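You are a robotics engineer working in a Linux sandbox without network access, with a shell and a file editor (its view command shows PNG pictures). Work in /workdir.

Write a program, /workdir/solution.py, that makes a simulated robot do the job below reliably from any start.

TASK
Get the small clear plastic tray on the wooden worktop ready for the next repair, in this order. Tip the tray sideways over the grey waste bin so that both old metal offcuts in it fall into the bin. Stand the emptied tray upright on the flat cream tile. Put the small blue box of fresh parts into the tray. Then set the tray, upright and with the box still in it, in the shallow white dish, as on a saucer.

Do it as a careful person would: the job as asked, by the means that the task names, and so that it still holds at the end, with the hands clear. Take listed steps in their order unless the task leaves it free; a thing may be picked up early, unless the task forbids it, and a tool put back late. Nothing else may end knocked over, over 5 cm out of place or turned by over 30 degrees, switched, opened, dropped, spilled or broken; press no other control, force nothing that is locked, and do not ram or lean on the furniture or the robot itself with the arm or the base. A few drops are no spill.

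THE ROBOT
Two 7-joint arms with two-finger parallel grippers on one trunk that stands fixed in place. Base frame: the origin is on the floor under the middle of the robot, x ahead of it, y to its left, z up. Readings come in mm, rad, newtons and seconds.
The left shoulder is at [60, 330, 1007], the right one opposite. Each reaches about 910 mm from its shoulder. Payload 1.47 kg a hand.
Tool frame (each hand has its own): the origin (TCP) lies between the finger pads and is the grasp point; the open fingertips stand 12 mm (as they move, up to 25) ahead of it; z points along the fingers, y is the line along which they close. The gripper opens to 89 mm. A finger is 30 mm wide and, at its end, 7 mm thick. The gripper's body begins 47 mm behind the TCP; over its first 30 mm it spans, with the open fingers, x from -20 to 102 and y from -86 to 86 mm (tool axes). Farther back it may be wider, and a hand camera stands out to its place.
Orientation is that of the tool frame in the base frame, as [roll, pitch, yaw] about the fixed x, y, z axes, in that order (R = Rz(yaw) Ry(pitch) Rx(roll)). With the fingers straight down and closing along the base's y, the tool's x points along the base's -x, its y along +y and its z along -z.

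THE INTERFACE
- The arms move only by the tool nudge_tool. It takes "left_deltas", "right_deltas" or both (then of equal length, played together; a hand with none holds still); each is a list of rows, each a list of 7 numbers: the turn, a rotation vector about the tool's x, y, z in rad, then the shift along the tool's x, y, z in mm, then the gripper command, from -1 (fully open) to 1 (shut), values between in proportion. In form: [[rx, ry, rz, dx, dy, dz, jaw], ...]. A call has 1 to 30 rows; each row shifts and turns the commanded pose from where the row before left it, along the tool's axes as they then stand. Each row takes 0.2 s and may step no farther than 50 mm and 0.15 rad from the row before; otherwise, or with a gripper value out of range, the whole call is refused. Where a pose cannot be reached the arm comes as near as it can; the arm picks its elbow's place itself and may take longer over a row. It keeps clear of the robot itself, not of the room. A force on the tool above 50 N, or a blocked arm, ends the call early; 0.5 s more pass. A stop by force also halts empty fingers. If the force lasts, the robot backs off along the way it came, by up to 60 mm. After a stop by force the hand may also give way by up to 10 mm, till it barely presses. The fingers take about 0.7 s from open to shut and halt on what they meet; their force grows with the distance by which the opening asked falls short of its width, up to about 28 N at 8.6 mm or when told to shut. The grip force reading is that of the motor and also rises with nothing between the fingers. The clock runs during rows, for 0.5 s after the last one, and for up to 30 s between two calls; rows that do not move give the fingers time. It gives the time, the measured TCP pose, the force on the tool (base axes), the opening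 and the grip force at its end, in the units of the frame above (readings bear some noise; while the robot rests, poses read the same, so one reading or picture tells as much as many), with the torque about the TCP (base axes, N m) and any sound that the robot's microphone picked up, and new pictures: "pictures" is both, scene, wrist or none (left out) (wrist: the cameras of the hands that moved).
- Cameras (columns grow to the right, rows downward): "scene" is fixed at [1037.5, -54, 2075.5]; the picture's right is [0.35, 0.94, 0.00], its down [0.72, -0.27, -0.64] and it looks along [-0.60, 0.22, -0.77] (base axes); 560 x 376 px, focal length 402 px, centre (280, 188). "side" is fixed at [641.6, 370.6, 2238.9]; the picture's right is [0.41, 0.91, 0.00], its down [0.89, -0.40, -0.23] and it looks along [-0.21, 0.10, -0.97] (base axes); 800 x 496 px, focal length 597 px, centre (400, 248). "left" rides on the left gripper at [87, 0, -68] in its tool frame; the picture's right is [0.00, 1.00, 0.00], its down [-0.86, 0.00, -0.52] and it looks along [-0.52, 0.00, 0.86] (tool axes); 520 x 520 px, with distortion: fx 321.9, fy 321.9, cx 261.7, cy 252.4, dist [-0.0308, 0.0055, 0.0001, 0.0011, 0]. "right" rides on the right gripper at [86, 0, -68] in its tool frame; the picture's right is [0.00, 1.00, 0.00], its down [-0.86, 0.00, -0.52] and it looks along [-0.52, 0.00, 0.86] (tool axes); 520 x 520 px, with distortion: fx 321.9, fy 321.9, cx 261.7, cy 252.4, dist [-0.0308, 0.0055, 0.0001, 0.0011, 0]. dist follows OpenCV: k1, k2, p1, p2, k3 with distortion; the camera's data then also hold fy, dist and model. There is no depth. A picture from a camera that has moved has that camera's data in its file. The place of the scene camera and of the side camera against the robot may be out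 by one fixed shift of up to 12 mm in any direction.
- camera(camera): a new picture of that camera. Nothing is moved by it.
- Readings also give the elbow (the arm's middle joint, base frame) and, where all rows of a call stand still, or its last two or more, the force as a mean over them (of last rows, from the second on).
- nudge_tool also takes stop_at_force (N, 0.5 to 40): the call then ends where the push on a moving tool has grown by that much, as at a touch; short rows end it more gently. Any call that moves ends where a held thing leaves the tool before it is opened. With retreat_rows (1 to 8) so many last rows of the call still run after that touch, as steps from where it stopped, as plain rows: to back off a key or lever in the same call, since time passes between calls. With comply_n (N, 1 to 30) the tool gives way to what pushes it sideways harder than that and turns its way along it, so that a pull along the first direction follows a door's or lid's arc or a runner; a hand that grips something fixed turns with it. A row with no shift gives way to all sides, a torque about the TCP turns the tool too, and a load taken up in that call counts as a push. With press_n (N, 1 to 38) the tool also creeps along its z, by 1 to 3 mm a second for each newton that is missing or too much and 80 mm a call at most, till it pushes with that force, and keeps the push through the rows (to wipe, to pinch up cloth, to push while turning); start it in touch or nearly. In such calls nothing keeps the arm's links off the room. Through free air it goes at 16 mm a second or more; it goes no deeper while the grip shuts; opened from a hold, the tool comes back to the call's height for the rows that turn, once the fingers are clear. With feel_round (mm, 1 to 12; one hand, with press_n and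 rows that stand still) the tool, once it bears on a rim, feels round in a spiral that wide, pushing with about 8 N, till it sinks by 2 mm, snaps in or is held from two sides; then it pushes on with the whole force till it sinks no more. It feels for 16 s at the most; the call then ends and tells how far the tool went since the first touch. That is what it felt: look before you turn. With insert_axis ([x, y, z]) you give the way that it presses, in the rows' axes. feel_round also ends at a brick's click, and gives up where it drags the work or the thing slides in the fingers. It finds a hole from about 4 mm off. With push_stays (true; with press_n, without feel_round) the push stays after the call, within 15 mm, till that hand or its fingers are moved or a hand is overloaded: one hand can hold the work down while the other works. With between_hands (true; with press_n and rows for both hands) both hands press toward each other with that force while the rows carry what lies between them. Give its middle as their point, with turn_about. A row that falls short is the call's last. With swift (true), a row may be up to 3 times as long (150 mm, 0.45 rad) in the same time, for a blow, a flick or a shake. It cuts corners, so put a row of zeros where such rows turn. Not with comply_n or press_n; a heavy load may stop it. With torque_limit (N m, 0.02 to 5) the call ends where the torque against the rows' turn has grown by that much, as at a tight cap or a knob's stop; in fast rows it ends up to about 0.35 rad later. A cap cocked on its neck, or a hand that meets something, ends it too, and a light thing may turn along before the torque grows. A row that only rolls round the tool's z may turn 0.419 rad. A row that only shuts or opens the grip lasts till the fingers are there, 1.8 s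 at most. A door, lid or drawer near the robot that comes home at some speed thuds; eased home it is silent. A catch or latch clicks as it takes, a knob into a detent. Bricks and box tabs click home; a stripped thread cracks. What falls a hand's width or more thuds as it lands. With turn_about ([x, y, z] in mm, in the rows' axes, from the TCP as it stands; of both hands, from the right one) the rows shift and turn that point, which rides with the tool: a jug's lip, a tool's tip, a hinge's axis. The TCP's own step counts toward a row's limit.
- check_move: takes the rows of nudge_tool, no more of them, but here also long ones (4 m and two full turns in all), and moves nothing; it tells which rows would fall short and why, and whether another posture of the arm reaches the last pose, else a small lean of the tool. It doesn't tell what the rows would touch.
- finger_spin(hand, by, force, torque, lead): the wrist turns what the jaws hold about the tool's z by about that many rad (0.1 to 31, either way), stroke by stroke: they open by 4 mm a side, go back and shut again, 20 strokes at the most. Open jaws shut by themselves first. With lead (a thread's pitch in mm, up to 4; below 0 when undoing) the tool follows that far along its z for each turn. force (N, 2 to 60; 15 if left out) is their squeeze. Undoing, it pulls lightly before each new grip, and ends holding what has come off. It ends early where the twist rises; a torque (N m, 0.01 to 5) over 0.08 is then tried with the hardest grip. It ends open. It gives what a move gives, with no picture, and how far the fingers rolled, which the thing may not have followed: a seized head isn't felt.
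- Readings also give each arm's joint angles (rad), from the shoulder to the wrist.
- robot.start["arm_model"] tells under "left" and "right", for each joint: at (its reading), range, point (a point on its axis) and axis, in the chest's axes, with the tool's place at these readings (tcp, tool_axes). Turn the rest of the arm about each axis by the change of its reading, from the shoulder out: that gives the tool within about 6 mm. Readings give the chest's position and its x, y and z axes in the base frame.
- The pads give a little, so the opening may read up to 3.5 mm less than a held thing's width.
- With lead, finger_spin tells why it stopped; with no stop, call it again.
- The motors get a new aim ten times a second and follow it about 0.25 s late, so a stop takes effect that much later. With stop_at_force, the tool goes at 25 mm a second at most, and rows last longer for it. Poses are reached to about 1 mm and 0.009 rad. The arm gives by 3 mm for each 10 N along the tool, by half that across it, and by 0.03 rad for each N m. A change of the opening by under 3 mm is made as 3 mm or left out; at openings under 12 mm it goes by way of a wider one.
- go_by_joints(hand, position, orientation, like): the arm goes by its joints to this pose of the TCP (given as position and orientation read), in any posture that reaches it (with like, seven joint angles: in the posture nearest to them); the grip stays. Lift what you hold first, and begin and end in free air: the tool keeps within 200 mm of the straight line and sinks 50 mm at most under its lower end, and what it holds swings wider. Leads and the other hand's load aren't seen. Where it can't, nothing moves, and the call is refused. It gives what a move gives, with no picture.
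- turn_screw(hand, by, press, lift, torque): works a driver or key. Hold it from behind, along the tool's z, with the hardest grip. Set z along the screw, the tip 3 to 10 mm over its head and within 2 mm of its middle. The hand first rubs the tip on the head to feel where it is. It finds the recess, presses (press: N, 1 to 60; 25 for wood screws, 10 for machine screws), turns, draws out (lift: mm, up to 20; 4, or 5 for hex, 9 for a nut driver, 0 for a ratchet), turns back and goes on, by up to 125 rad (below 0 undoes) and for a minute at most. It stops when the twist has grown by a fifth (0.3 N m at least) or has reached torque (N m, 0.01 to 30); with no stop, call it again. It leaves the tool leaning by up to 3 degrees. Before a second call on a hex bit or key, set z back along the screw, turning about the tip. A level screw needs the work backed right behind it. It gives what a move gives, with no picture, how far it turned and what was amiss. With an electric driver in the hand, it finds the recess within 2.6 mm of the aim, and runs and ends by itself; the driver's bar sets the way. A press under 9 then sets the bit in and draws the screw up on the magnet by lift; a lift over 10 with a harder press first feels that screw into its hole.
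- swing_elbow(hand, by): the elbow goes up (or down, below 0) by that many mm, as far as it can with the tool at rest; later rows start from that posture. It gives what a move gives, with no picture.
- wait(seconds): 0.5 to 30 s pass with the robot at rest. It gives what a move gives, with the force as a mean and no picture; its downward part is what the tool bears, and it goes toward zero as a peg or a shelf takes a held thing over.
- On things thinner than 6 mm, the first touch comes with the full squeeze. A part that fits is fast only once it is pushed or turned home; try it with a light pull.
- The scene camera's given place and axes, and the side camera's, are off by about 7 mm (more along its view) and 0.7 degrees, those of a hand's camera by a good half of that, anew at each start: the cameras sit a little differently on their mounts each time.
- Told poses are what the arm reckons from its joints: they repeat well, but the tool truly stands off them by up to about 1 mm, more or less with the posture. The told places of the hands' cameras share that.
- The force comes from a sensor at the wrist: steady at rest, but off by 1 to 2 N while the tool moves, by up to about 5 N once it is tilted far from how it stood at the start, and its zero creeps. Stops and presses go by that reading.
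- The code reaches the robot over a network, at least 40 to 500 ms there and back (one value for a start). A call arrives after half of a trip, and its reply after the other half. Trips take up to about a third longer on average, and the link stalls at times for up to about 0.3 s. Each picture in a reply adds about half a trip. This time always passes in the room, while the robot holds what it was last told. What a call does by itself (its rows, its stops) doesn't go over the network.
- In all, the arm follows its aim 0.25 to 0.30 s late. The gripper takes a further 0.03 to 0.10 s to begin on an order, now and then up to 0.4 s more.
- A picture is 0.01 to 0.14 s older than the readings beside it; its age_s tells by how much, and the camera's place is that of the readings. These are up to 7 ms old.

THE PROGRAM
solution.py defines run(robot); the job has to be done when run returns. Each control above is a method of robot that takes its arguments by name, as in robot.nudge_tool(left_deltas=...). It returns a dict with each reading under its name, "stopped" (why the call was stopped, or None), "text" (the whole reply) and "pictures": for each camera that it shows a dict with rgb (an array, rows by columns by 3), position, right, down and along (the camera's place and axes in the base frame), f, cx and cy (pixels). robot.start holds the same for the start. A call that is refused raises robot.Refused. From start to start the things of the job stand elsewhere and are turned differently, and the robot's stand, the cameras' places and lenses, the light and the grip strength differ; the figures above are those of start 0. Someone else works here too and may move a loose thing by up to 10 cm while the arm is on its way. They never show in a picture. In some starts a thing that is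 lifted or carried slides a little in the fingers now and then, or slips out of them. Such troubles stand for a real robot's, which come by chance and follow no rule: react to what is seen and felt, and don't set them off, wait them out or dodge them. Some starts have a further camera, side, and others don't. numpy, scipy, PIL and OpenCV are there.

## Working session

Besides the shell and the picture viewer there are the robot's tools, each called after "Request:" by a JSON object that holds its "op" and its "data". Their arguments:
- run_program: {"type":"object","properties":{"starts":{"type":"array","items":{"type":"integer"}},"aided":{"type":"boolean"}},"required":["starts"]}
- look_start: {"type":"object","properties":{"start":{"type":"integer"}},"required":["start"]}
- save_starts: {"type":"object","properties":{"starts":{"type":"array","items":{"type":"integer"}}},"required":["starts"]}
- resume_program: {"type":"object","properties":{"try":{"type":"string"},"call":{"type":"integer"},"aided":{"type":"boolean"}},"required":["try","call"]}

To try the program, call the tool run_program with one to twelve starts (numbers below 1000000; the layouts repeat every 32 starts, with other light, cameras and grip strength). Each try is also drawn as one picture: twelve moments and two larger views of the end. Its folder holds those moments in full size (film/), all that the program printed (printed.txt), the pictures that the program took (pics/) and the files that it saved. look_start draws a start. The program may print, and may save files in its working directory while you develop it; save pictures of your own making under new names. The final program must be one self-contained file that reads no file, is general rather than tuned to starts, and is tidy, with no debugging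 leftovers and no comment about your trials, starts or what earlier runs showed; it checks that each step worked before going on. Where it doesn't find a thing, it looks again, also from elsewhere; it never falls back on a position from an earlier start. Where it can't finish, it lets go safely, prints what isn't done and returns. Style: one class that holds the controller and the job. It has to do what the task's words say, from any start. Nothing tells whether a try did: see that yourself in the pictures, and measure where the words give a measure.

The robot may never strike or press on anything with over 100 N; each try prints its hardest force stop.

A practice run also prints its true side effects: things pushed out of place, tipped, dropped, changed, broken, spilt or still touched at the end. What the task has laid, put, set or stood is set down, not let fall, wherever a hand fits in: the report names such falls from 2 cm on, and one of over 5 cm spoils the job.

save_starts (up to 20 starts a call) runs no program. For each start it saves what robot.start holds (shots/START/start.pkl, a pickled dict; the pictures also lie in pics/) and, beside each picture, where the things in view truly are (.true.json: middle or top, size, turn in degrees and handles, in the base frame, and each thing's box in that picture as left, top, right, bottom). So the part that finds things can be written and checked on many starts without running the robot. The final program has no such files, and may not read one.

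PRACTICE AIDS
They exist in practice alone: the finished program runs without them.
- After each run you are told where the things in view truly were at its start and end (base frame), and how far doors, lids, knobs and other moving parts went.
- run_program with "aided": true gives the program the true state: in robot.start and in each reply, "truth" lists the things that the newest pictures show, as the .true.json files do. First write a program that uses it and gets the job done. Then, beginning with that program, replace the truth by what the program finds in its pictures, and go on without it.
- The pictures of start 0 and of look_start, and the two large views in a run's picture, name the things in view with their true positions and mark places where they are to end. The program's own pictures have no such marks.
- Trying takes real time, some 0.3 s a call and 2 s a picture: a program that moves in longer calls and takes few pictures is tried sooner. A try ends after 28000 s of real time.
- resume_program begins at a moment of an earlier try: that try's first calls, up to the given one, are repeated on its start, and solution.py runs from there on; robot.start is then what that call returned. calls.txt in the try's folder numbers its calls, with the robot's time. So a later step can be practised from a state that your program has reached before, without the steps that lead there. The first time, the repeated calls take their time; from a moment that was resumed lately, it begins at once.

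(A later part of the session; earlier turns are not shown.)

```bash
cd /workdir && cat src/10_head.py src/20_arm.py
```

```text
"""Empty the parts tray into the bin, stand it on the tile, put the box in it and set it in the dish.

Lengths are in mm and angles in rad. A pose is a 4 x 4 matrix. A thing's own frame lies in the
middle of its foot, with x along its longer side and z upward.
"""
import itertools
from types import SimpleNamespace

import cv2
import numpy as np
from scipy.spatial.transform import Rotation

HANDS = ("left", "right")
OTHER = {"left": "right", "right": "left"}
UP = np.array([0.0, 0.0, 1.0])

# The things of the job: outer sizes, and the wall, floor and corner radius of the two that are hollow.
SIZE = {"dish": (110, 80, 16), "tile": (100, 76, 12), "tray": (85, 60, 18), "box": (47, 47, 34)}
HOLLOW = ("tray", "dish")
WALL, FLOOR, CORNER = 3.0, 4.0, 6.0
# Heights are known better than places, so the fingers may pass this much nearer to a level surface.
SKIM = 1.5
BIN_HEIGHT, BIN_FOOT, BIN_RIM = 270.0, 95.0, 120.0

# The workbench, as lower and upper corners in its own frame: from the front corner of the
# worktop, x along the front edge and y toward the wall.
WORKTOP_Z = 895.0
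WORK_MIDDLE = np.array([420.0, 180.0, 0.0])
FURNITURE = {
    "worktop": ((0, 0, -30), (1500, 620, 0)),
    "cupboard": ((0, 0, -895), (1500, 620, -30)),
    "wall": ((-1500, 620, -895), (1500, 700, 1500)),
    "shelf": ((0, 360, 400), (1500, 620, 427)),
    "stock": ((180, 385, 427), (1500, 620, 485)),
    "cabinet": ((581, 117, 0), (1090, 300, 230)),
    "handles": ((612, 85, 0), (1060, 117, 205)),
}
# Other things on the worktop are mapped in cells of this size, and taken to be this high.
CELL, CLUTTER_HEIGHT = 4, 26.0
# The robot's own plate, mast and head, in the base frame.
STAND = (((-130, -450, 600), (150, 450, 750)), ((-100, -40, 750), (-20, 40, 1480)), ((-140, -90, 1450), (60, 90, 1700)))


# ---------------------------------------------------------------------------------- geometry

def pose(position=(0, 0, 0), turn=(0, 0, 0)):
    """Poses from positions and rotation vectors; both may be stacked."""
    position, turn = np.broadcast_arrays(np.asarray(position, float), np.asarray(turn, float))
    result = np.zeros(position.shape[:-1] + (4, 4))
    turns = Rotation.from_rotvec(turn.reshape(-1, 3).copy()).as_matrix()
    result[..., :3, :3] = turns.reshape(position.shape + (3,))
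    result[..., :3, 3] = position
    result[..., 3, 3] = 1
    return result


def upright(position, yaw):
    return pose(position, np.multiply.outer(yaw, UP))


def inverse(frame):
    return np.linalg.inv(frame)


def transform(frame, points):
    return np.asarray(points, float) @ np.swapaxes(frame[..., :3, :3], -1, -2) + frame[..., None, :3, 3]


def shifted(frame, offset):
    return pose(offset) @ frame


def turned(frame, turn):
    """The pose turned about its own origin by a rotation vector in base axes."""
    result = pose(turn=turn) @ frame
    result[..., :3, 3] = frame[..., :3, 3]
    return result


def yaw_of(frame):
    return np.arctan2(frame[..., 1, 0], frame[..., 0, 0])


def lean_of(frame):
    return np.arccos(np.clip(frame[..., 2, 2], -1, 1))


def wrap(angle, period=2 * np.pi):
    return (angle + period / 2) % period - period / 2


def length(vectors):
    return np.linalg.norm(vectors, axis=-1)


def difference(start, end):
    """The shift and the rotation vector, in base axes, that lead from one pose to another."""
    turn = end[..., :3, :3] @ np.swapaxes(start[..., :3, :3], -1, -2)
    vector = Rotation.from_matrix(turn.reshape(-1, 3, 3)).as_rotvec().reshape(turn.shape[:-1])
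    return end[..., :3, 3] - start[..., :3, 3], vector


def partway(start, end, share):
    shift, turn = difference(start, end)
    return shifted(turned(start, share * turn), share * shift)


def near(first, second, shift, turn):
    offset, vector = difference(first, second)
    return length(offset) < shift and length(vector) < turn


def grid(*axes):
    return np.stack(np.meshgrid(*axes, indexing="ij"), -1).reshape(-1, len(axes))


def solid(frame, low, high, kind="block"):
    """A block, an open-topped block ("hollow") or the bin's cone ("bin"), between two corners."""
    low, high = np.asarray(low, float), np.asarray(high, float)
    centre = frame @ pose((low + high) / 2)
    return SimpleNamespace(frame=centre, back=inverse(centre), half=(high - low) / 2, kind=kind)


def thing_solid(name, frame):
    if name == "bin":
        return solid(frame, (-BIN_RIM, -BIN_RIM, 0), (BIN_RIM, BIN_RIM, BIN_HEIGHT), "bin")
    x, y, z = SIZE[name]
    return solid(frame, (-x / 2, -y / 2, 0), (x / 2, y / 2, z), "hollow" if name in HOLLOW else "block")


def distance(solids, points):
    """The distance of each point from the nearest solid; negative within one."""
    flat = np.ascontiguousarray(np.reshape(points, (-1, 3)).T, np.float32)
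    nearest = np.full(flat.shape[1], 1e4, np.float32)
    for body in solids:
        back, half = body.back.astype(np.float32), body.half.astype(np.float32)
        local = back[:3, :3] @ flat + back[:3, 3:]
        beyond = np.abs(local) - half[:, None]
        if body.kind == "map":
            cells = np.clip(local[:2] / CELL + 0.5, 0, np.array(body.field.shape)[:, None] - 1).astype(int)
            beyond = np.stack([body.field[cells[0], cells[1]], beyond[2]])
        if body.kind == "bin":
            flare = np.clip(local[2] / half[2] + 1, 0, 2) * (BIN_RIM - BIN_FOOT) / 2
            beyond = np.stack([np.abs(np.hypot(local[0], local[1]) - BIN_FOOT - flare + 5) - 5, beyond[2]])
        gap = np.sqrt((np.maximum(beyond, 0) ** 2).sum(0)) + np.minimum(beyond.max(0), 0)
        if body.kind == "hollow":
            above_floor = local[2] + half[2] - FLOOR + SKIM
            from_wall = np.hypot(np.maximum(-beyond[:2].max(0) - WALL, 0), np.maximum(beyond[2], 0))
            inside = beyond[:2].max(0) < -WALL
            gap = np.where(inside, np.minimum(above_floor, from_wall), gap)
        np.minimum(nearest, gap, out=nearest)
    return nearest.reshape(np.shape(points)[:-1])


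def entry(low, high, start, rays):
    """How far along each ray it enters the block between two corners; infinite where it misses."""
    enter, leave = 0, np.inf
    for axis in range(3):
        rate = 1 / (rays[..., axis] + 1e-9)
        first, second = (low[axis] - start[..., axis]) * rate, (high[axis] - start[..., axis]) * rate
        enter, leave = np.maximum(enter, np.minimum(first, second)), np.minimum(leave, np.maximum(first, second))
    return np.where(enter < leave, enter, np.inf)


def hidden(solids, eye, points):
    """Which points a solid hides from the eye."""
    result = np.zeros(np.shape(points)[:-1], bool)
    for body in solids:
        start = transform(body.back, [eye])[0]
        rays = transform(body.back, points) - start
        if body.kind == "bin":
            for share in np.linspace(0, 1, 12):
                along = ((2 * share - 1) * body.half[2] - start[2]) / (rays[..., 2] + 1e-9)
                radius = length(start[:2] + along[..., None] * rays[..., :2])
                result |= (radius < BIN_FOOT + share * (BIN_RIM - BIN_FOOT) + 5) & (along > 0) & (along < 0.99)
        else:
            result |= entry(-body.half, body.half, start, rays) < 1 - 2 / length(rays)
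    return result


# ----------------------------------------------------------------------------- arm and hand

GAP_OPEN = 88.8
# Chains of spheres over the right arm's links, from the shoulder with all joints at zero:
# (joint that carries it, radius, points). The left arm is its mirror image.
LINKS = (
    (0, 52, ((0, 0, -200), (0, 0, 0))),
    (1, 45, ((0, 75, 0), (0, 75, 110), (0, 0, 110), (0, 0, 180))),
    (2, 44, ((20, 15, 230), (52, 35, 293), (52, -60, 293))),
    (3, 44, ((15, -70, 335), (-25, -72, 378), (-25, 0, 378), (-25, 0, 480))),
    (4, 39, ((-25, -25, 515), (-25, -55, 560), (-25, -52, 635))),
    (5, 41, ((-25, 15, 635), (-101, 0, 632), (-101, 0, 700))),
    (5, 38, ((-60, 3, 655), (-60, 3, 656))),
    (5, 25, ((-118, 0, 618), (-118, 0, 619))),
)
# Spheres (x, y, z, radius) over the hand's body and camera, in the tool frame.
PALM = np.array([(90, 0, -78, 21), (60, 0, -103, 9), (-37, 0, -89, 22), (-37, 0, -107, 22), (0, 0, -165, 39),
                 (5, 0, -69, 25)] + [(x, side * y, z, radius) for side in (-1, 1) for x, y, z, radius in (
                     (5, 27, -70, 25), (-10, 40, -57, 10), (20, 40, -57, 10), (2, 18, -100, 33),
                     (0, 11, -133, 37), (0, 45, -158, 12))], float)
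# Spheres over a finger, from the middle of its pad's end.
FINGER = np.array([(x, 3.5, -3, 3.5) for x in (-12, 0, 12)]
                  + [(x, 6, z, 6) for x in (-9.5, 9.5) for z in (-14, -26, -38)] + [(0, 6, -50, 13)], float)
# Joint ranges narrower than the arm's own keep it off the stretched and the folded postures.
EASY_LOW = np.array([-2.9, -1.6, -2.9, 0.35, -2.9, -1.3, -2.9])
EASY_HIGH = np.array([2.9, 1.6, 2.9, 2.52, 2.9, 2.7, 2.9])


def fingertip(gap):
    """How far the fingertips stand ahead of the TCP: the fingers swing on 55 mm links."""
    return np.sqrt(55 ** 2 - (gap / 2 - 9) ** 2) - 30


def hand_spheres(gaps):
    gaps = np.asarray(gaps, float)
    finger = FINGER + np.column_stack([0 * gaps, gaps / 2, fingertip(gaps), 0 * gaps])[:, None]
    known = (0, 13, 45, 71, 89)
    knuckle = np.column_stack([0 * gaps, np.interp(gaps, known, (43, 50, 62, 71, 76)),
                               np.interp(gaps, known, (-43, -44, -48, -57, -65)), 0 * gaps + 10])[:, None]
    finger = np.concatenate([finger, knuckle, (knuckle + finger[:, -1:]) / 2], 1)
    return np.concatenate([np.tile(PALM, (len(gaps), 1, 1)), finger, finger * (1, -1, 1, 1)], 1)


def hand_solids(tool, gap):
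    """Blocks around what the hand's camera sees of the hand."""
    tip, blocks = fingertip(gap), [((-20, -55, -150), (31, 55, -45))]
    for low, high in (((-16.5, gap / 2 - 1, tip - 50), (16.5, gap / 2 + 14, tip + 1.5)),
                      ((-14, gap / 2 - 6, -85), (14, gap / 2 + 45, tip - 40))):
        blocks += [(low, high), ((low[0], -high[1], low[2]), (high[0], -low[1], high[2]))]
    return [solid(tool, *block) for block in blocks]


def tool_pose(reading, hand):
    return pose(reading[hand + "_position"], Rotation.from_euler("xyz", reading[hand + "_orientation"]).as_rotvec())


def camera_pose(picture):
    axes = np.column_stack([picture["right"], picture["down"], picture["along"]])
    return pose(picture["position"], Rotation.from_matrix(axes).as_rotvec())


def make_arm(start, hand):
    """The arm's joint axes, tool and body spheres in the base frame, with all joints at zero."""
    model = start["arm_model"][hand]
    chest = pose(start["chest position"])
    chest[:3, :3] = np.transpose(start["chest axes"])
    axes = np.array(model["axis"]) @ chest[:3, :3].T
    arm = SimpleNamespace(hand=hand, axes=axes / length(axes)[:, None], points=transform(chest, model["point"]))
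    undo = link_poses(arm, -np.array([model["at"]]))[0]
    arm.axes = (undo[:, :3, :3] @ arm.axes[..., None])[..., 0]
    arm.points = transform(undo, arm.points[:, None])[:, 0]
    tool_turn = Rotation.from_matrix(np.transpose(model["tool_axes"])).as_rotvec()
    arm.tool = undo[6] @ chest @ pose(model["tcp"], tool_turn)
    mirror = (1, -1 if hand == "left" else 1, 1)
    spheres = []
    for joint, radius, chain in LINKS:
        chain = np.array(chain) * mirror + arm.points[0]
        spheres.append((joint, *chain[0], radius))
        for first, last in zip(chain, chain[1:]):
            count = int(round(length(last - first) / 42))
            spheres += [(joint, *point, radius) for point in np.linspace(first, last, count + 1)[1:]]
    spheres = np.array(spheres)
    arm.carrier, arm.centres, arm.radii = spheres[:, 0].astype(int), spheres[:, 1:4], spheres[:, 4]
    arm.rest = np.array(start[hand + "_joint angles"])
    arm.visited = [arm.rest]
    arm.camera = inverse(tool_pose(start, hand)) @ camera_pose(start["pictures"][hand])
    return arm


def link_poses(arm, joints):
    links = np.zeros((len(joints), 7, 4, 4))
    cross = np.cross(np.eye(3), arm.axes[:, None])
    sine, cosine = np.sin(joints)[..., None, None], np.cos(joints)[..., None, None]
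    links[..., :3, :3] = np.eye(3) + sine * cross + (1 - cosine) * (cross @ cross)
    links[..., :3, 3] = arm.points - (links[..., :3, :3] * arm.points[:, None]).sum(-1)
    links[..., 3, 3] = 1
    for joint in range(1, 7):
        links[:, joint] = links[:, joint - 1] @ links[:, joint]
    return links


def arm_centres(arm, links):
    return np.concatenate([transform(links[:, joint], arm.centres[arm.carrier == joint]) for joint in range(6)], 1)


def same_posture(arm, first, second):
    centres = arm_centres(arm, link_poses(arm, np.array([first, second])))
    return length(centres[0] - centres[1]).max() < 25 and np.abs(first - second)[4:].max() < 0.5


def solve_joints(arm, goals, joints, rounds):
    """Least joint motion toward the tool poses, as the arm itself moves; and which were reached."""
    for last in np.arange(rounds + 1) == rounds:
        links = link_poses(arm, joints)
        tools = links[:, 6] @ arm.tool
        twist = np.cross(tools[:, :3, :3], goals[..., :3, :3], axis=-2).sum(-1) / 2
        error = np.concatenate([(goals[..., :3, 3] - tools[:, :3, 3]) / 300, twist], 1)
        if last:
            facing = (tools[:, :3, :3] * goals[..., :3, :3]).sum((1, 2)) > 2
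            return joints, facing & (length(error) < 0.004)
        axes = (links[..., :3, :3] * arm.axes[:, None]).sum(-1)
        pivots = (links[..., :3, :3] * arm.points[:, None]).sum(-1) + links[..., :3, 3]
        columns = np.concatenate([np.cross(axes, tools[:, None, :3, 3] - pivots) / 300, axes], 2)
        damping = np.eye(6) * (1e-4 + 0.02 * length(error) ** 2)[:, None, None]
        step = (columns @ np.linalg.solve(np.swapaxes(columns, 1, 2) @ columns + damping, error[..., None]))[..., 0]
        step *= np.minimum(1, 0.5 / (np.abs(step).max(1, keepdims=True) + 1e-9))
        joints = np.clip(joints + step, EASY_LOW, EASY_HIGH)


def rows_through(start, goals, step):
    """Rows without their gripper command that lead through the poses, starting and ending gently."""
    poses = np.array([start, *goals])
    shifts, turns = difference(poses[:-1], poses[1:])
    marks = np.concatenate([[0], np.cumsum(np.maximum(length(shifts), 300 * length(turns)) / step + 1e-6)])
    speeds = np.ones(int(marks[-1]) + 2)
    speeds[[0, -1]] = 0.5
    places = np.concatenate([[0], np.cumsum(speeds)]) * marks[-1] / speeds.sum()
    legs = np.clip(np.searchsorted(marks, places) - 1, 0, len(goals) - 1)
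    shares = ((places - marks[legs]) / np.diff(marks)[legs])[:, None]
    poses = shifted(turned(poses[legs], shares * turns[legs]), shares * shifts[legs])
    shifts, turns = difference(np.eye(4), inverse(poses[:-1]) @ poses[1:])
    return np.hstack([turns, shifts])


def arm_solids(arm, joints):
    """Blocks around an arm that stands still."""
    links = link_poses(arm, np.array([joints]))
    hand = hand_spheres([GAP_OPEN])[0]
    centres = np.concatenate([arm_centres(arm, links)[0], transform(links[0, 6] @ arm.tool, hand[:, :3])])
< truncated lines 330-429 >
...arm, tools):
    return length(tools[:, :3, 3] - 247 * tools[:, :3, 2] - arm.points[0]) < 720


def find_postures(arm, world, plans, random):
    """The plans with joints that put the tool at its pose clear of everything, in several postures each."""
    plans = choose(plans, in_range(arm, plans["tool"]))
    plans = choose(plans, hand_room(world, plans["tool"], plans["gap"]) > world.least)
    plans = repeat(plans, min(700 // max(count(plans), 1) + 6, 60))
    seeds = random.normal((0, 0.3, 0, 1.6, 0, 0.7, 0), (0.6, 0.4, 0.6, 0.4, 1.0, 0.8, 1.5), (count(plans), 7))
    toward = plans["tool"][:, :3, 3] - arm.points[0]
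    seeds[:, 0] += np.arctan2(toward[:, 1], toward[:, 0]) * arm.axes[0, 2]
    plans["joints"], reached = solve_joints(arm, plans["tool"], np.clip(seeds, EASY_LOW, EASY_HIGH), 22)
    plans = choose(plans, reached)
    space = room(arm, world, plans["joints"], plans["gap"])
    plans["worst"] = strain(plans["joints"], space)
    plans["cost"] = plans["cost"] + plans["worst"] + 0.1 * (plans["joints"][:, [0, 2, 4]] ** 2).sum(1)
    plans["path"] = plans["tool"][:, None]
    return choose(plans, space > world.least)


def follow(arm, world, plans, goals, held=None):
    """The plans that can go on straight to their goal poses, as they stand there.

    What is held should stay over the worktop, where a fall does least harm.
    """
    goals = np.broadcast_to(goals, plans["tool"].shape)
    shift, turn = difference(plans["tool"], goals)
    steps = np.ceil(np.maximum(length(shift) / 22, length(turn) / 0.1) + 1e-6)
    joints, worst, risk = plans["joints"].copy(), np.zeros(count(plans)), np.zeros(count(plans))
    alive = np.ones(count(plans), bool)
    for step in itertools.count(1):
        on = np.flatnonzero(alive & (steps >= step))
        if not len(on):
            break
        share = (step / steps[on])[:, None]
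        tools = shifted(turned(plans["tool"][on], share * turn[on]), share * shift[on])
        moved, reached = solve_joints(arm, tools, joints[on], 3)
        space = room(arm, world, moved, plans["gap"][on], plans["grip"][on], held)
        jump = np.abs(moved - joints[on]).max(1)
        worst[on] = np.maximum(worst[on], strain(moved, space) + 3 * ramp(jump, 0.15, 0.4))
        alive[on], joints[on] = reached & (space > world.least) & (jump < 0.4), moved
        if held:
            x, y, z = transform(inverse(world.bench), tools[:, :3, 3]).T
            risk[on] += 0.25 * ramp(np.minimum(x, y), 45, -15)
    cost = plans["cost"] + np.maximum(worst - plans["worst"], 0) + 0.1 * worst + 0.02 * steps + risk
    worst = np.maximum(worst, plans["worst"])
    path = np.concatenate([plans["path"], goals[:, None]], 1)
    return choose({**plans, "joints": joints, "tool": goals, "cost": cost, "worst": worst, "path": path}, alive)


def travel(arm, world, plans, key, held):
    """The plans that can reach the poses in their field key, over a point that their first four knobs set."""
    shift, turn = difference(plans["tool"], plans[key])
    knobs = plans["knobs"]
    share = np.clip(0.5 - shift[:, 2:] / 400 + 0.5 * knobs[:, :1], 0, 1)
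    offset = share * shift + 110 * knobs[:, 1:4] * np.abs(knobs[:, 1:4])
    offset[:, 2] = np.maximum(shift[:, 2], 0) + 70 * knobs[:, 3] ** 3
    plans = follow(arm, world, plans, shifted(turned(plans["tool"], share * turn), offset), held)
    return follow(arm, world, plans, plans[key], held)


def grips_for(name):
    """Tool poses on a thing, and their gaps.

    The tool leans within the plane of the gripped faces. A thing is taken across its width
    or, if it is hollow, by pinching a wall.
    """
    x, y, _ = SIZE[name]
    holds = []
    for turn in range(4):
        heading, width = turn * np.pi / 2, (y, x)[turn % 2]
        if width < 70:
            holds.append((heading, (width - 46) * np.array([-np.cos(heading), -np.sin(heading)]) * (name in HOLLOW), width, 76, 0))
        if name in HOLLOW:
            wall = np.array([-np.sin(heading), np.cos(heading)]) * (width - WALL) / 2
            holds += [(heading, side * wall, WALL, 16, 3) for side in (-1, 1)]
    rows = []
    for (heading, place, width, gap, cost), lean in itertools.product(holds, np.radians(np.arange(-20, 71, 10))):
        grip = upright((*place, 0), heading) @ pose(turn=(0, -lean, 0)) @ pose(turn=(np.pi, 0, 0))
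        contact = (-15 * np.clip(lean / 0.5, -1, 1), 0, fingertip(width) - 5)
        grip[:2, 3] -= (grip[:3, :3] @ contact)[:2]
        tips = FLOOR + 1.5 if width == WALL else TIPS[name]
        grip[2, 3] = tips + fingertip(width) * np.cos(lean) + 15 * abs(np.sin(lean))
        rows.append((grip, width, gap, cost + (lean - 0.45) ** 2 + (lean < -0.1)))
    grips, widths, gaps, costs = (np.array(column, float) for column in zip(*rows))
    return {"grip": grips, "width": widths, "gap": gaps, "cost": costs}


def twisted(grips, skews, widths):
    """The grips turned about the upright through their fingertips."""
    tips = grips @ pose(np.multiply.outer(fingertip(widths) - 5, UP))
    return turned(tips, np.multiply.outer(skews, UP)) @ inverse(tips) @ grips


def drawn_back(tools, back):
    return tools @ pose(np.multiply.outer(-back, UP))


def skewed(grips, skews):
    """Each grip at each of these angles to the thing. Closing takes up most of a small angle."""
    grips = repeat(grips, len(skews))
    skews, pinched = np.resize(skews, count(grips)), grips["width"] == WALL
    small = np.abs(skews) < 0.5
    grips["open"] = twisted(grips["grip"], skews, grips["width"])
    grips["grip"] = twisted(grips["grip"], skews * np.where(small, 0.35, 1) * ~pinched, grips["width"])
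    grips["gap"] = np.minimum(grips["gap"] + 30 * np.abs(skews), 86)
    grips["cost"], grips["kind"] = grips["cost"] + 8 * np.abs(skews), np.arange(len(skews))
    return choose(grips, small | ~pinched)


def room_to_open(world, tools, widths):
    return np.minimum(hand_room(world, tools, widths), hand_room(world, tools, widths + RELEASE))


def plan_ends(arm, world, plans, spots):
    """Each plan with each of the spots, (pose, cost), at which its hand could let the thing go."""
    plans = repeat(plans, len(spots) * len(DROPS))
    plans["spot"], drops = np.arange(count(plans)) // len(DROPS) % len(spots), np.resize(DROPS, count(plans))
    frames, costs = (np.array(column)[plans["spot"]] for column in zip(*spots))
    plans["place"], plans["end"] = frames, shifted(frames @ plans["grip"], np.outer(drops, UP))
    fits = in_range(arm, plans["end"])
    fits[fits] = room_to_open(world, plans["end"][fits], plans["width"][fits]) > world.least
    plans["cost"] = plans["cost"] + costs + drops / 5
    return choose(plans, fits & ~((drops > 0) & np.roll(fits, 1)))


def in_sight(arm, tools, points):
    """Which of the points the hand's camera has in its picture, clear of the open fingers."""
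    local = transform(inverse(tools), points)
    ahead = transform(inverse(arm.camera), local)
    framed = (np.abs(ahead[..., :2]).max(-1) < 0.7 * ahead[..., 2]) & (length(ahead) < 600)
    return framed & ~hidden(hand_solids(np.eye(4), GAP_OPEN), arm.camera[:3, 3], local)


def in_sight_past(arm, tools, points, grips, held):
    """The same for a hand that holds a thing."""
    x, y, z = SIZE[held]
    eyes = (grips @ arm.camera)[:, None, :3, 3]
    rays = transform(grips @ inverse(tools), points) - eyes
    return in_sight(arm, tools, points) & (entry((-x / 2, -y / 2, 0), (x / 2, y / 2, z), eyes, rays) > 1)


def plan_reach(arm, world, grips, frame, random):
    """Plans that stand at a grip on the thing. Their path leads back out, to where the approach begins."""
    plans = find_postures(arm, world, {**grips, "tool": frame @ grips["open"]}, random)
    plans = repeat(promising(plans, 150, random), 2)
    plans["gripping"] = plans["joints"]
    plans["origin"], plans["back"] = np.arange(count(plans)) // 2, np.resize((90.0, 25.0), count(plans))
    plans["cost"] = plans["cost"] - plans["back"] / 100
    plans = follow(arm, world, plans, shifted(plans["tool"], ABOVE * UP))
    plans = follow(arm, world, plans, drawn_back(plans["tool"], plans["back"]))
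    plans = cheapest(plans, 150, "origin", 1)
    return {**plans, "origin": np.arange(count(plans))}


def plan_lift(arm, world, reaches, step):
    """The same plans with the thing gripped and lifted."""
    plans = {**reaches, "joints": reaches["gripping"], "tool": reaches["path"][:, 0], "gap": reaches["width"],
             "path": reaches["path"][:, :1]}
    plans = follow(arm, world, plans, shifted(plans["tool"], step.lift * UP))
    return follow(arm, world, plans, shifted(plans["tool"], step.lift / 2 * UP), step.name)


def plan_set_down(arm, world, plans, step, spots, random, budget):
    """The plans that can carry the held thing to one of the spots and lower it there.

    They pause on the way, where the thing leaves the camera a view of its place.
    """
    def attempt(plans):
        plans["look"] = plans["above"] = shifted(plans["place"] @ plans["grip"], step.lift * UP)
        if step.host:
            plans["look"] = shifted(plans["above"], (plans["knobs"][:, 4:] + UP) * (80, 80, 50))
            points = transform(plans["place"], grid((-45, 0, 45), (-35, 0, 35), [0]))
            shown = in_sight_past(arm, plans["look"], points, plans["grip"], step.name)
            plans["cost"] = plans["cost"] + 4 * ramp(shown.mean(1), 0.6, 0)
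        plans = travel(arm, world, choose(plans, in_range(arm, plans["look"])), "look", step.name)
        for key in ("above", "end"):
            plans = follow(arm, world, plans, plans[key], step.name)
        return plans

    return refine(attempt, promising(plan_ends(arm, world, plans, spots), 2 * budget, random), 7, random, budget)


def plan_pour(arm, world, plans, bin_frame, random, budget):
    """The plans that can bring the tray over the bin, tip it over sideways and right it again.

    Held across its width, it tips toward a corner away from the hand, so that the offcuts fall
    clear of the fingers. A pinched wall is the shallower hold, and costs more.
    """
    def attempt(plans):
        grips, pinched = plans["grip"], plans["width"] < 2 * WALL
        roll, first, last, x, y, rise, lift = plans["knobs"][:, 4:].T
        side = np.where(pinched, -np.sign((grips[:, :2, 3] * grips[:, :2, 1]).sum(1)), np.sign(roll))
        spout = np.arctan2(grips[:, 1, 1], grips[:, 0, 1]) + np.pi / 2 - side * (0.7 + np.abs(roll) * (0.3 + 0.6 * pinched))
        lips = np.column_stack([40 * np.cos(spout), 36 * np.sin(spout), 0 * spout + SIZE["tray"][2]])
        tipped = pose(turn=np.outer(POUR_TILTS, (0, 1, 0))) @ (inverse(upright(lips, spout)) @ grips)[:, None]
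        first = bearing + 1.1 * first - yaw_of(tipped[:, 0])
        last = bearing + 1.1 * last - np.arctan2(tipped[:, -1, 1, 2], tipped[:, -1, 0, 2])
        share = POUR_TILTS / POUR_TILTS[-1]
        heights = BIN_HEIGHT + np.outer(65 + 30 * lift, 1 - share) + np.outer(90 + 80 * rise, share)
        places = bin_frame[:3, 3] + 25 * np.column_stack([x, y, 0 * x])[:, None] + heights[..., None] * UP
        plans["pour"] = upright(places, first[:, None] + np.outer(wrap(last - first), share)) @ tipped
        plans["level"], full = plans["pour"][:, 0], plans["pour"][:, -1]
        plans["cost"] = plans["cost"] + rise + 0.3 * np.hypot(x, y) + 2.5 * pinched
        plans = choose(plans, in_range(arm, plans["level"]) & in_range(arm, full))
        plans = choose(plans, hand_room(world, plans["pour"][:, -1], plans["gap"], plans["grip"], "tray") > 2 * world.least)
        plans = travel(arm, world, plans, "level", "tray")
        for stage in (1, 2, 3, 2, 1, 0):
            plans = follow(arm, world, plans, plans["pour"][:, stage], "tray")
        return plans

    bearing = np.arctan2(*(bin_frame[:3, 3] - arm.points[0])[1::-1])
    return refine(attempt, plans, 11, random, budget)


def plan_look(arm, world, points, weights, random):
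    """Plans whose camera looks down on the points, cheaper for the weight of those that it shows."""
    number = 250
    aims = pose(random.choice(points, number, p=weights / weights.sum()), random.normal(0, 0.3, (number, 3)) * (1, 1, 0))
    cameras = aims @ upright((0, 0, 0), random.uniform(-np.pi, np.pi, number)) @ pose(turn=(np.pi - 0.2, 0, 0))
    tools = drawn_back(cameras, random.uniform(280, 480, number)) @ inverse(arm.camera)
    plans = find_postures(arm, world, {"tool": tools, "gap": np.full(number, GAP_OPEN), "cost": np.zeros(number)}, random)
    plans = promising(plans, 100, random)
    plans["shown"] = in_sight(arm, plans["tool"], points)
    for shown, camera in zip(plans["shown"], plans["tool"] @ arm.camera):
        shown &= ~hidden(world.tall, camera[:3, 3], points)
    plans["cost"] = plans["cost"] - 20 * plans["shown"] @ weights / weights.sum()
    return cheapest(plans, 1)


def plan_route(arm, world, start, goal, gap, random):
    """Postures that lead from start to goal by straight moves of the joints, or None.

    Free routes are grown from both ends toward earlier and random postures until two of them meet.
    """
    def effort(first, last):
        return np.abs(last - first) @ (1, 1, 0.5, 0.7, 0.3, 0.3, 0.15)

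    def clearance(postures):
        return room(arm, world, postures, np.full(len(postures), gap))

    def extend(routes):
        ends = np.array([postures[-1] for _, postures in routes])
        nearest = effort(ends, vias[:, None]).argmin(1)
        space = clearance(np.linspace(ends[nearest], vias, 24, axis=1).reshape(-1, 7)).reshape(len(vias), -1)
        costs = effort(ends[nearest], vias) + ((30 / np.maximum(space, 1)) ** 2).mean(1) + np.where(space.min(1) > least, 0, np.inf)
        return [(routes[index][0] + cost, routes[index][1] + [via]) for index, cost, via in zip(nearest, costs, vias)]

    least = min(2 * world.least, clearance(np.array([start, goal])).min() - 2)
    outward, homeward, vias = [(0, [start])], [(0, [goal])], goal[None]
    for _ in range(14):
        out, home = extend(outward), extend(homeward)
        best = np.argmin([first[0] + second[0] for first, second in zip(out, home)])
        if out[best][0] + home[best][0] < np.inf:
            return out[best][1][1:] + home[best][1][-2::-1]
        outward, homeward = ([route for route in routes if route[0] < np.inf] for routes in (outward + out, homeward + home))
        between = start + np.clip(random.uniform(-0.3, 1.3, (300, 1)), 0, 1) * (goal - start)
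        beside = [random.choice([postures[-1] for _, postures in routes], 100) for routes in (outward, homeward)]
        vias = np.concatenate([between, *beside])
        vias += random.normal((0, -1, 0, 0, 0, 0, 0), 1.2, vias.shape) * random.uniform(0.05, 0.5, (len(vias), 1))
        vias = np.vstack([arm.visited[-60:], random.permutation(np.clip(vias, EASY_LOW, EASY_HIGH))])
        vias = np.vstack([goal, vias[clearance(vias) > least + world.least][:250]])
    return None
```

```bash
cd /workdir && sed -n 148,255p src/20_arm.py
```

```text
    links = link_poses(arm, np.array([joints]))
    hand = hand_spheres([GAP_OPEN])[0]
    centres = np.concatenate([arm_centres(arm, links)[0], transform(links[0, 6] @ arm.tool, hand[:, :3])])
    radii = np.concatenate([arm.radii, hand[:, 3]])[:, None]
    groups = np.concatenate([arm.carrier, np.full(len(hand), 6)])
    return [solid(np.eye(4), (centres - radii)[part].min(0), (centres + radii)[part].max(0))
            for part in (groups <= 1, (groups == 2) | (groups == 3), (groups == 4) | (groups == 5), groups == 6)]


# ---------------------------------------------------------------------------------- planning
#
# Ways of moving are weighed many at a time. A set of plans is a dict of arrays with one row for
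# each plan: its joints, tool pose, finger gap and cost so far, the poses it has passed ("path"),
# and, where it has to do with a thing, the tool's pose in that thing's frame ("grip").
#
# Room is the distance from obstacles, stretched for the parts that are meant to work near
# small things, so that one limit serves for the arm, the hand and the fingers.

ABOVE, RELEASE = 42.0, 9.0
# How high over a thing's foot the fingertips hold it; on the box they stay over the tray's rim.
TIPS = {"tray": 2.0, "dish": 3.0, "box": 17.0}
# How far over its place a thing may be let go where the fingers have no room to open lower down.
DROPS = np.array([0.0, 13.0])
POUR_TILTS = np.radians((0, 45, 90, 130))


def choose(plans, index):
    return {key: value[index] for key, value in plans.items()}


def count(plans):
    return len(plans["cost"])


def repeat(plans, times):
    return choose(plans, np.repeat(np.arange(count(plans)), times))


def cheapest(plans, number, per=None, each=3):
    """The cheapest plans; with per, only so many of those that share that field's value."""
    plans = choose(plans, np.argsort(plans["cost"]))
    if per and count(plans):
        order = np.argsort(plans[per], kind="stable")
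        rank = np.arange(len(order)) - np.searchsorted(plans[per][order], plans[per][order])
        plans = choose(plans, np.sort(order[rank < each]))
    return choose(plans, slice(number))


def promising(plans, number, random):
    """A draw of so many plans that favours the cheap ones but keeps their variety."""
    return choose(plans, np.argsort(plans["cost"] - random.gumbel(0, 1.5, count(plans)))[:number])


def refine(attempt, plans, knobs, random, budget):
    """The cheapest results of attempt(plans), which reads so many numbers from -1 to 1 in their field "knobs".

    The knobs are set at random first, and then to values near those that did well.
    """
    sources = np.resize(np.argsort(plans["cost"]), 2 * budget * bool(count(plans)))
    settings, best = random.uniform(-1, 1, (len(sources), knobs)), None
    for spread in (0.3, 0.15, None):
        results = attempt({**choose(plans, sources), "knobs": settings, "source": sources})
        best = results if best is None else {key: np.concatenate([best[key], results[key]]) for key in best}
        best = cheapest(best, budget, "source")
        if not spread or not count(best):
            return best
        parents = np.resize(np.arange(min(count(best), 25)), budget // 2)
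        sources = best["source"][parents]
        settings = np.clip(best["knobs"][parents] + random.normal(0, spread, (len(parents), knobs)), -1, 1)


def hand_room(world, tools, gaps, grips=None, held=None):
    centres, radii = transform(tools, hand_spheres(gaps)[..., :3]), hand_spheres([0])[0, :, 3]
    stretch = np.where(radii < 7, 6.0, 2.5)
    if held:
        x, y, z = SIZE[held]
        corners = grid(np.linspace(2 - x / 2, x / 2 - 2, 4), np.linspace(2 - y / 2, y / 2 - 2, 3), (7, z - 2))
        centres = np.concatenate([centres, transform(tools @ inverse(grips), corners)], 1)
        radii, stretch = np.append(radii, np.full(len(corners), 2)), np.append(stretch, np.full(len(corners), 6))
    tall, low = (distance(solids, centres) - radii for solids in (world.tall, world.low))
    return (stretch * np.minimum(tall / 2, low)).min(1)


def room(arm, world, joints, gaps, grips=None, held=None):
    links = link_poses(arm, joints)
    tools, centres = links[:, 6] @ arm.tool, arm_centres(arm, links)
    moving = arm.carrier >= 2
    tall, low = (distance(solids, centres[:, moving]) - arm.radii[moving] for solids in (world.tall, world.low))
    palm = np.vstack([PALM[:6], (0, 0, -10, 60)])
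    others = arm.carrier <= 3
    own = length(transform(tools, palm[:, :3])[:, :, None] - centres[:, None, others]) - palm[:, 3:] - arm.radii[others]
    camera = length(transform(tools, palm[:1, :3]) - centres[:, arm.carrier == 4]) - palm[0, 3] - 39
    return np.minimum.reduce([tall.min(1), 1.5 * low.min(1), own.min((1, 2)) - 15, camera.min(1),
                              hand_room(world, tools, gaps, grips, held)])


def strain(joints, space):
    """What it costs to stand so near to obstacles and to the ends of the joints' ranges."""
    slack = np.minimum(joints - EASY_LOW, EASY_HIGH - joints).min(1)
    return (20 / np.maximum(space, 1)) ** 2 + 1.5 * ramp(slack, 0.35, 0)


def in_range(arm, tools):
    return length(tools[:, :3, 3] - 247 * tools[:, :3, 2] - arm.points[0]) < 720


def find_postures(arm, world, plans, random):
    """The plans with joints that put the tool at its pose clear of everything, in several postures each."""
```

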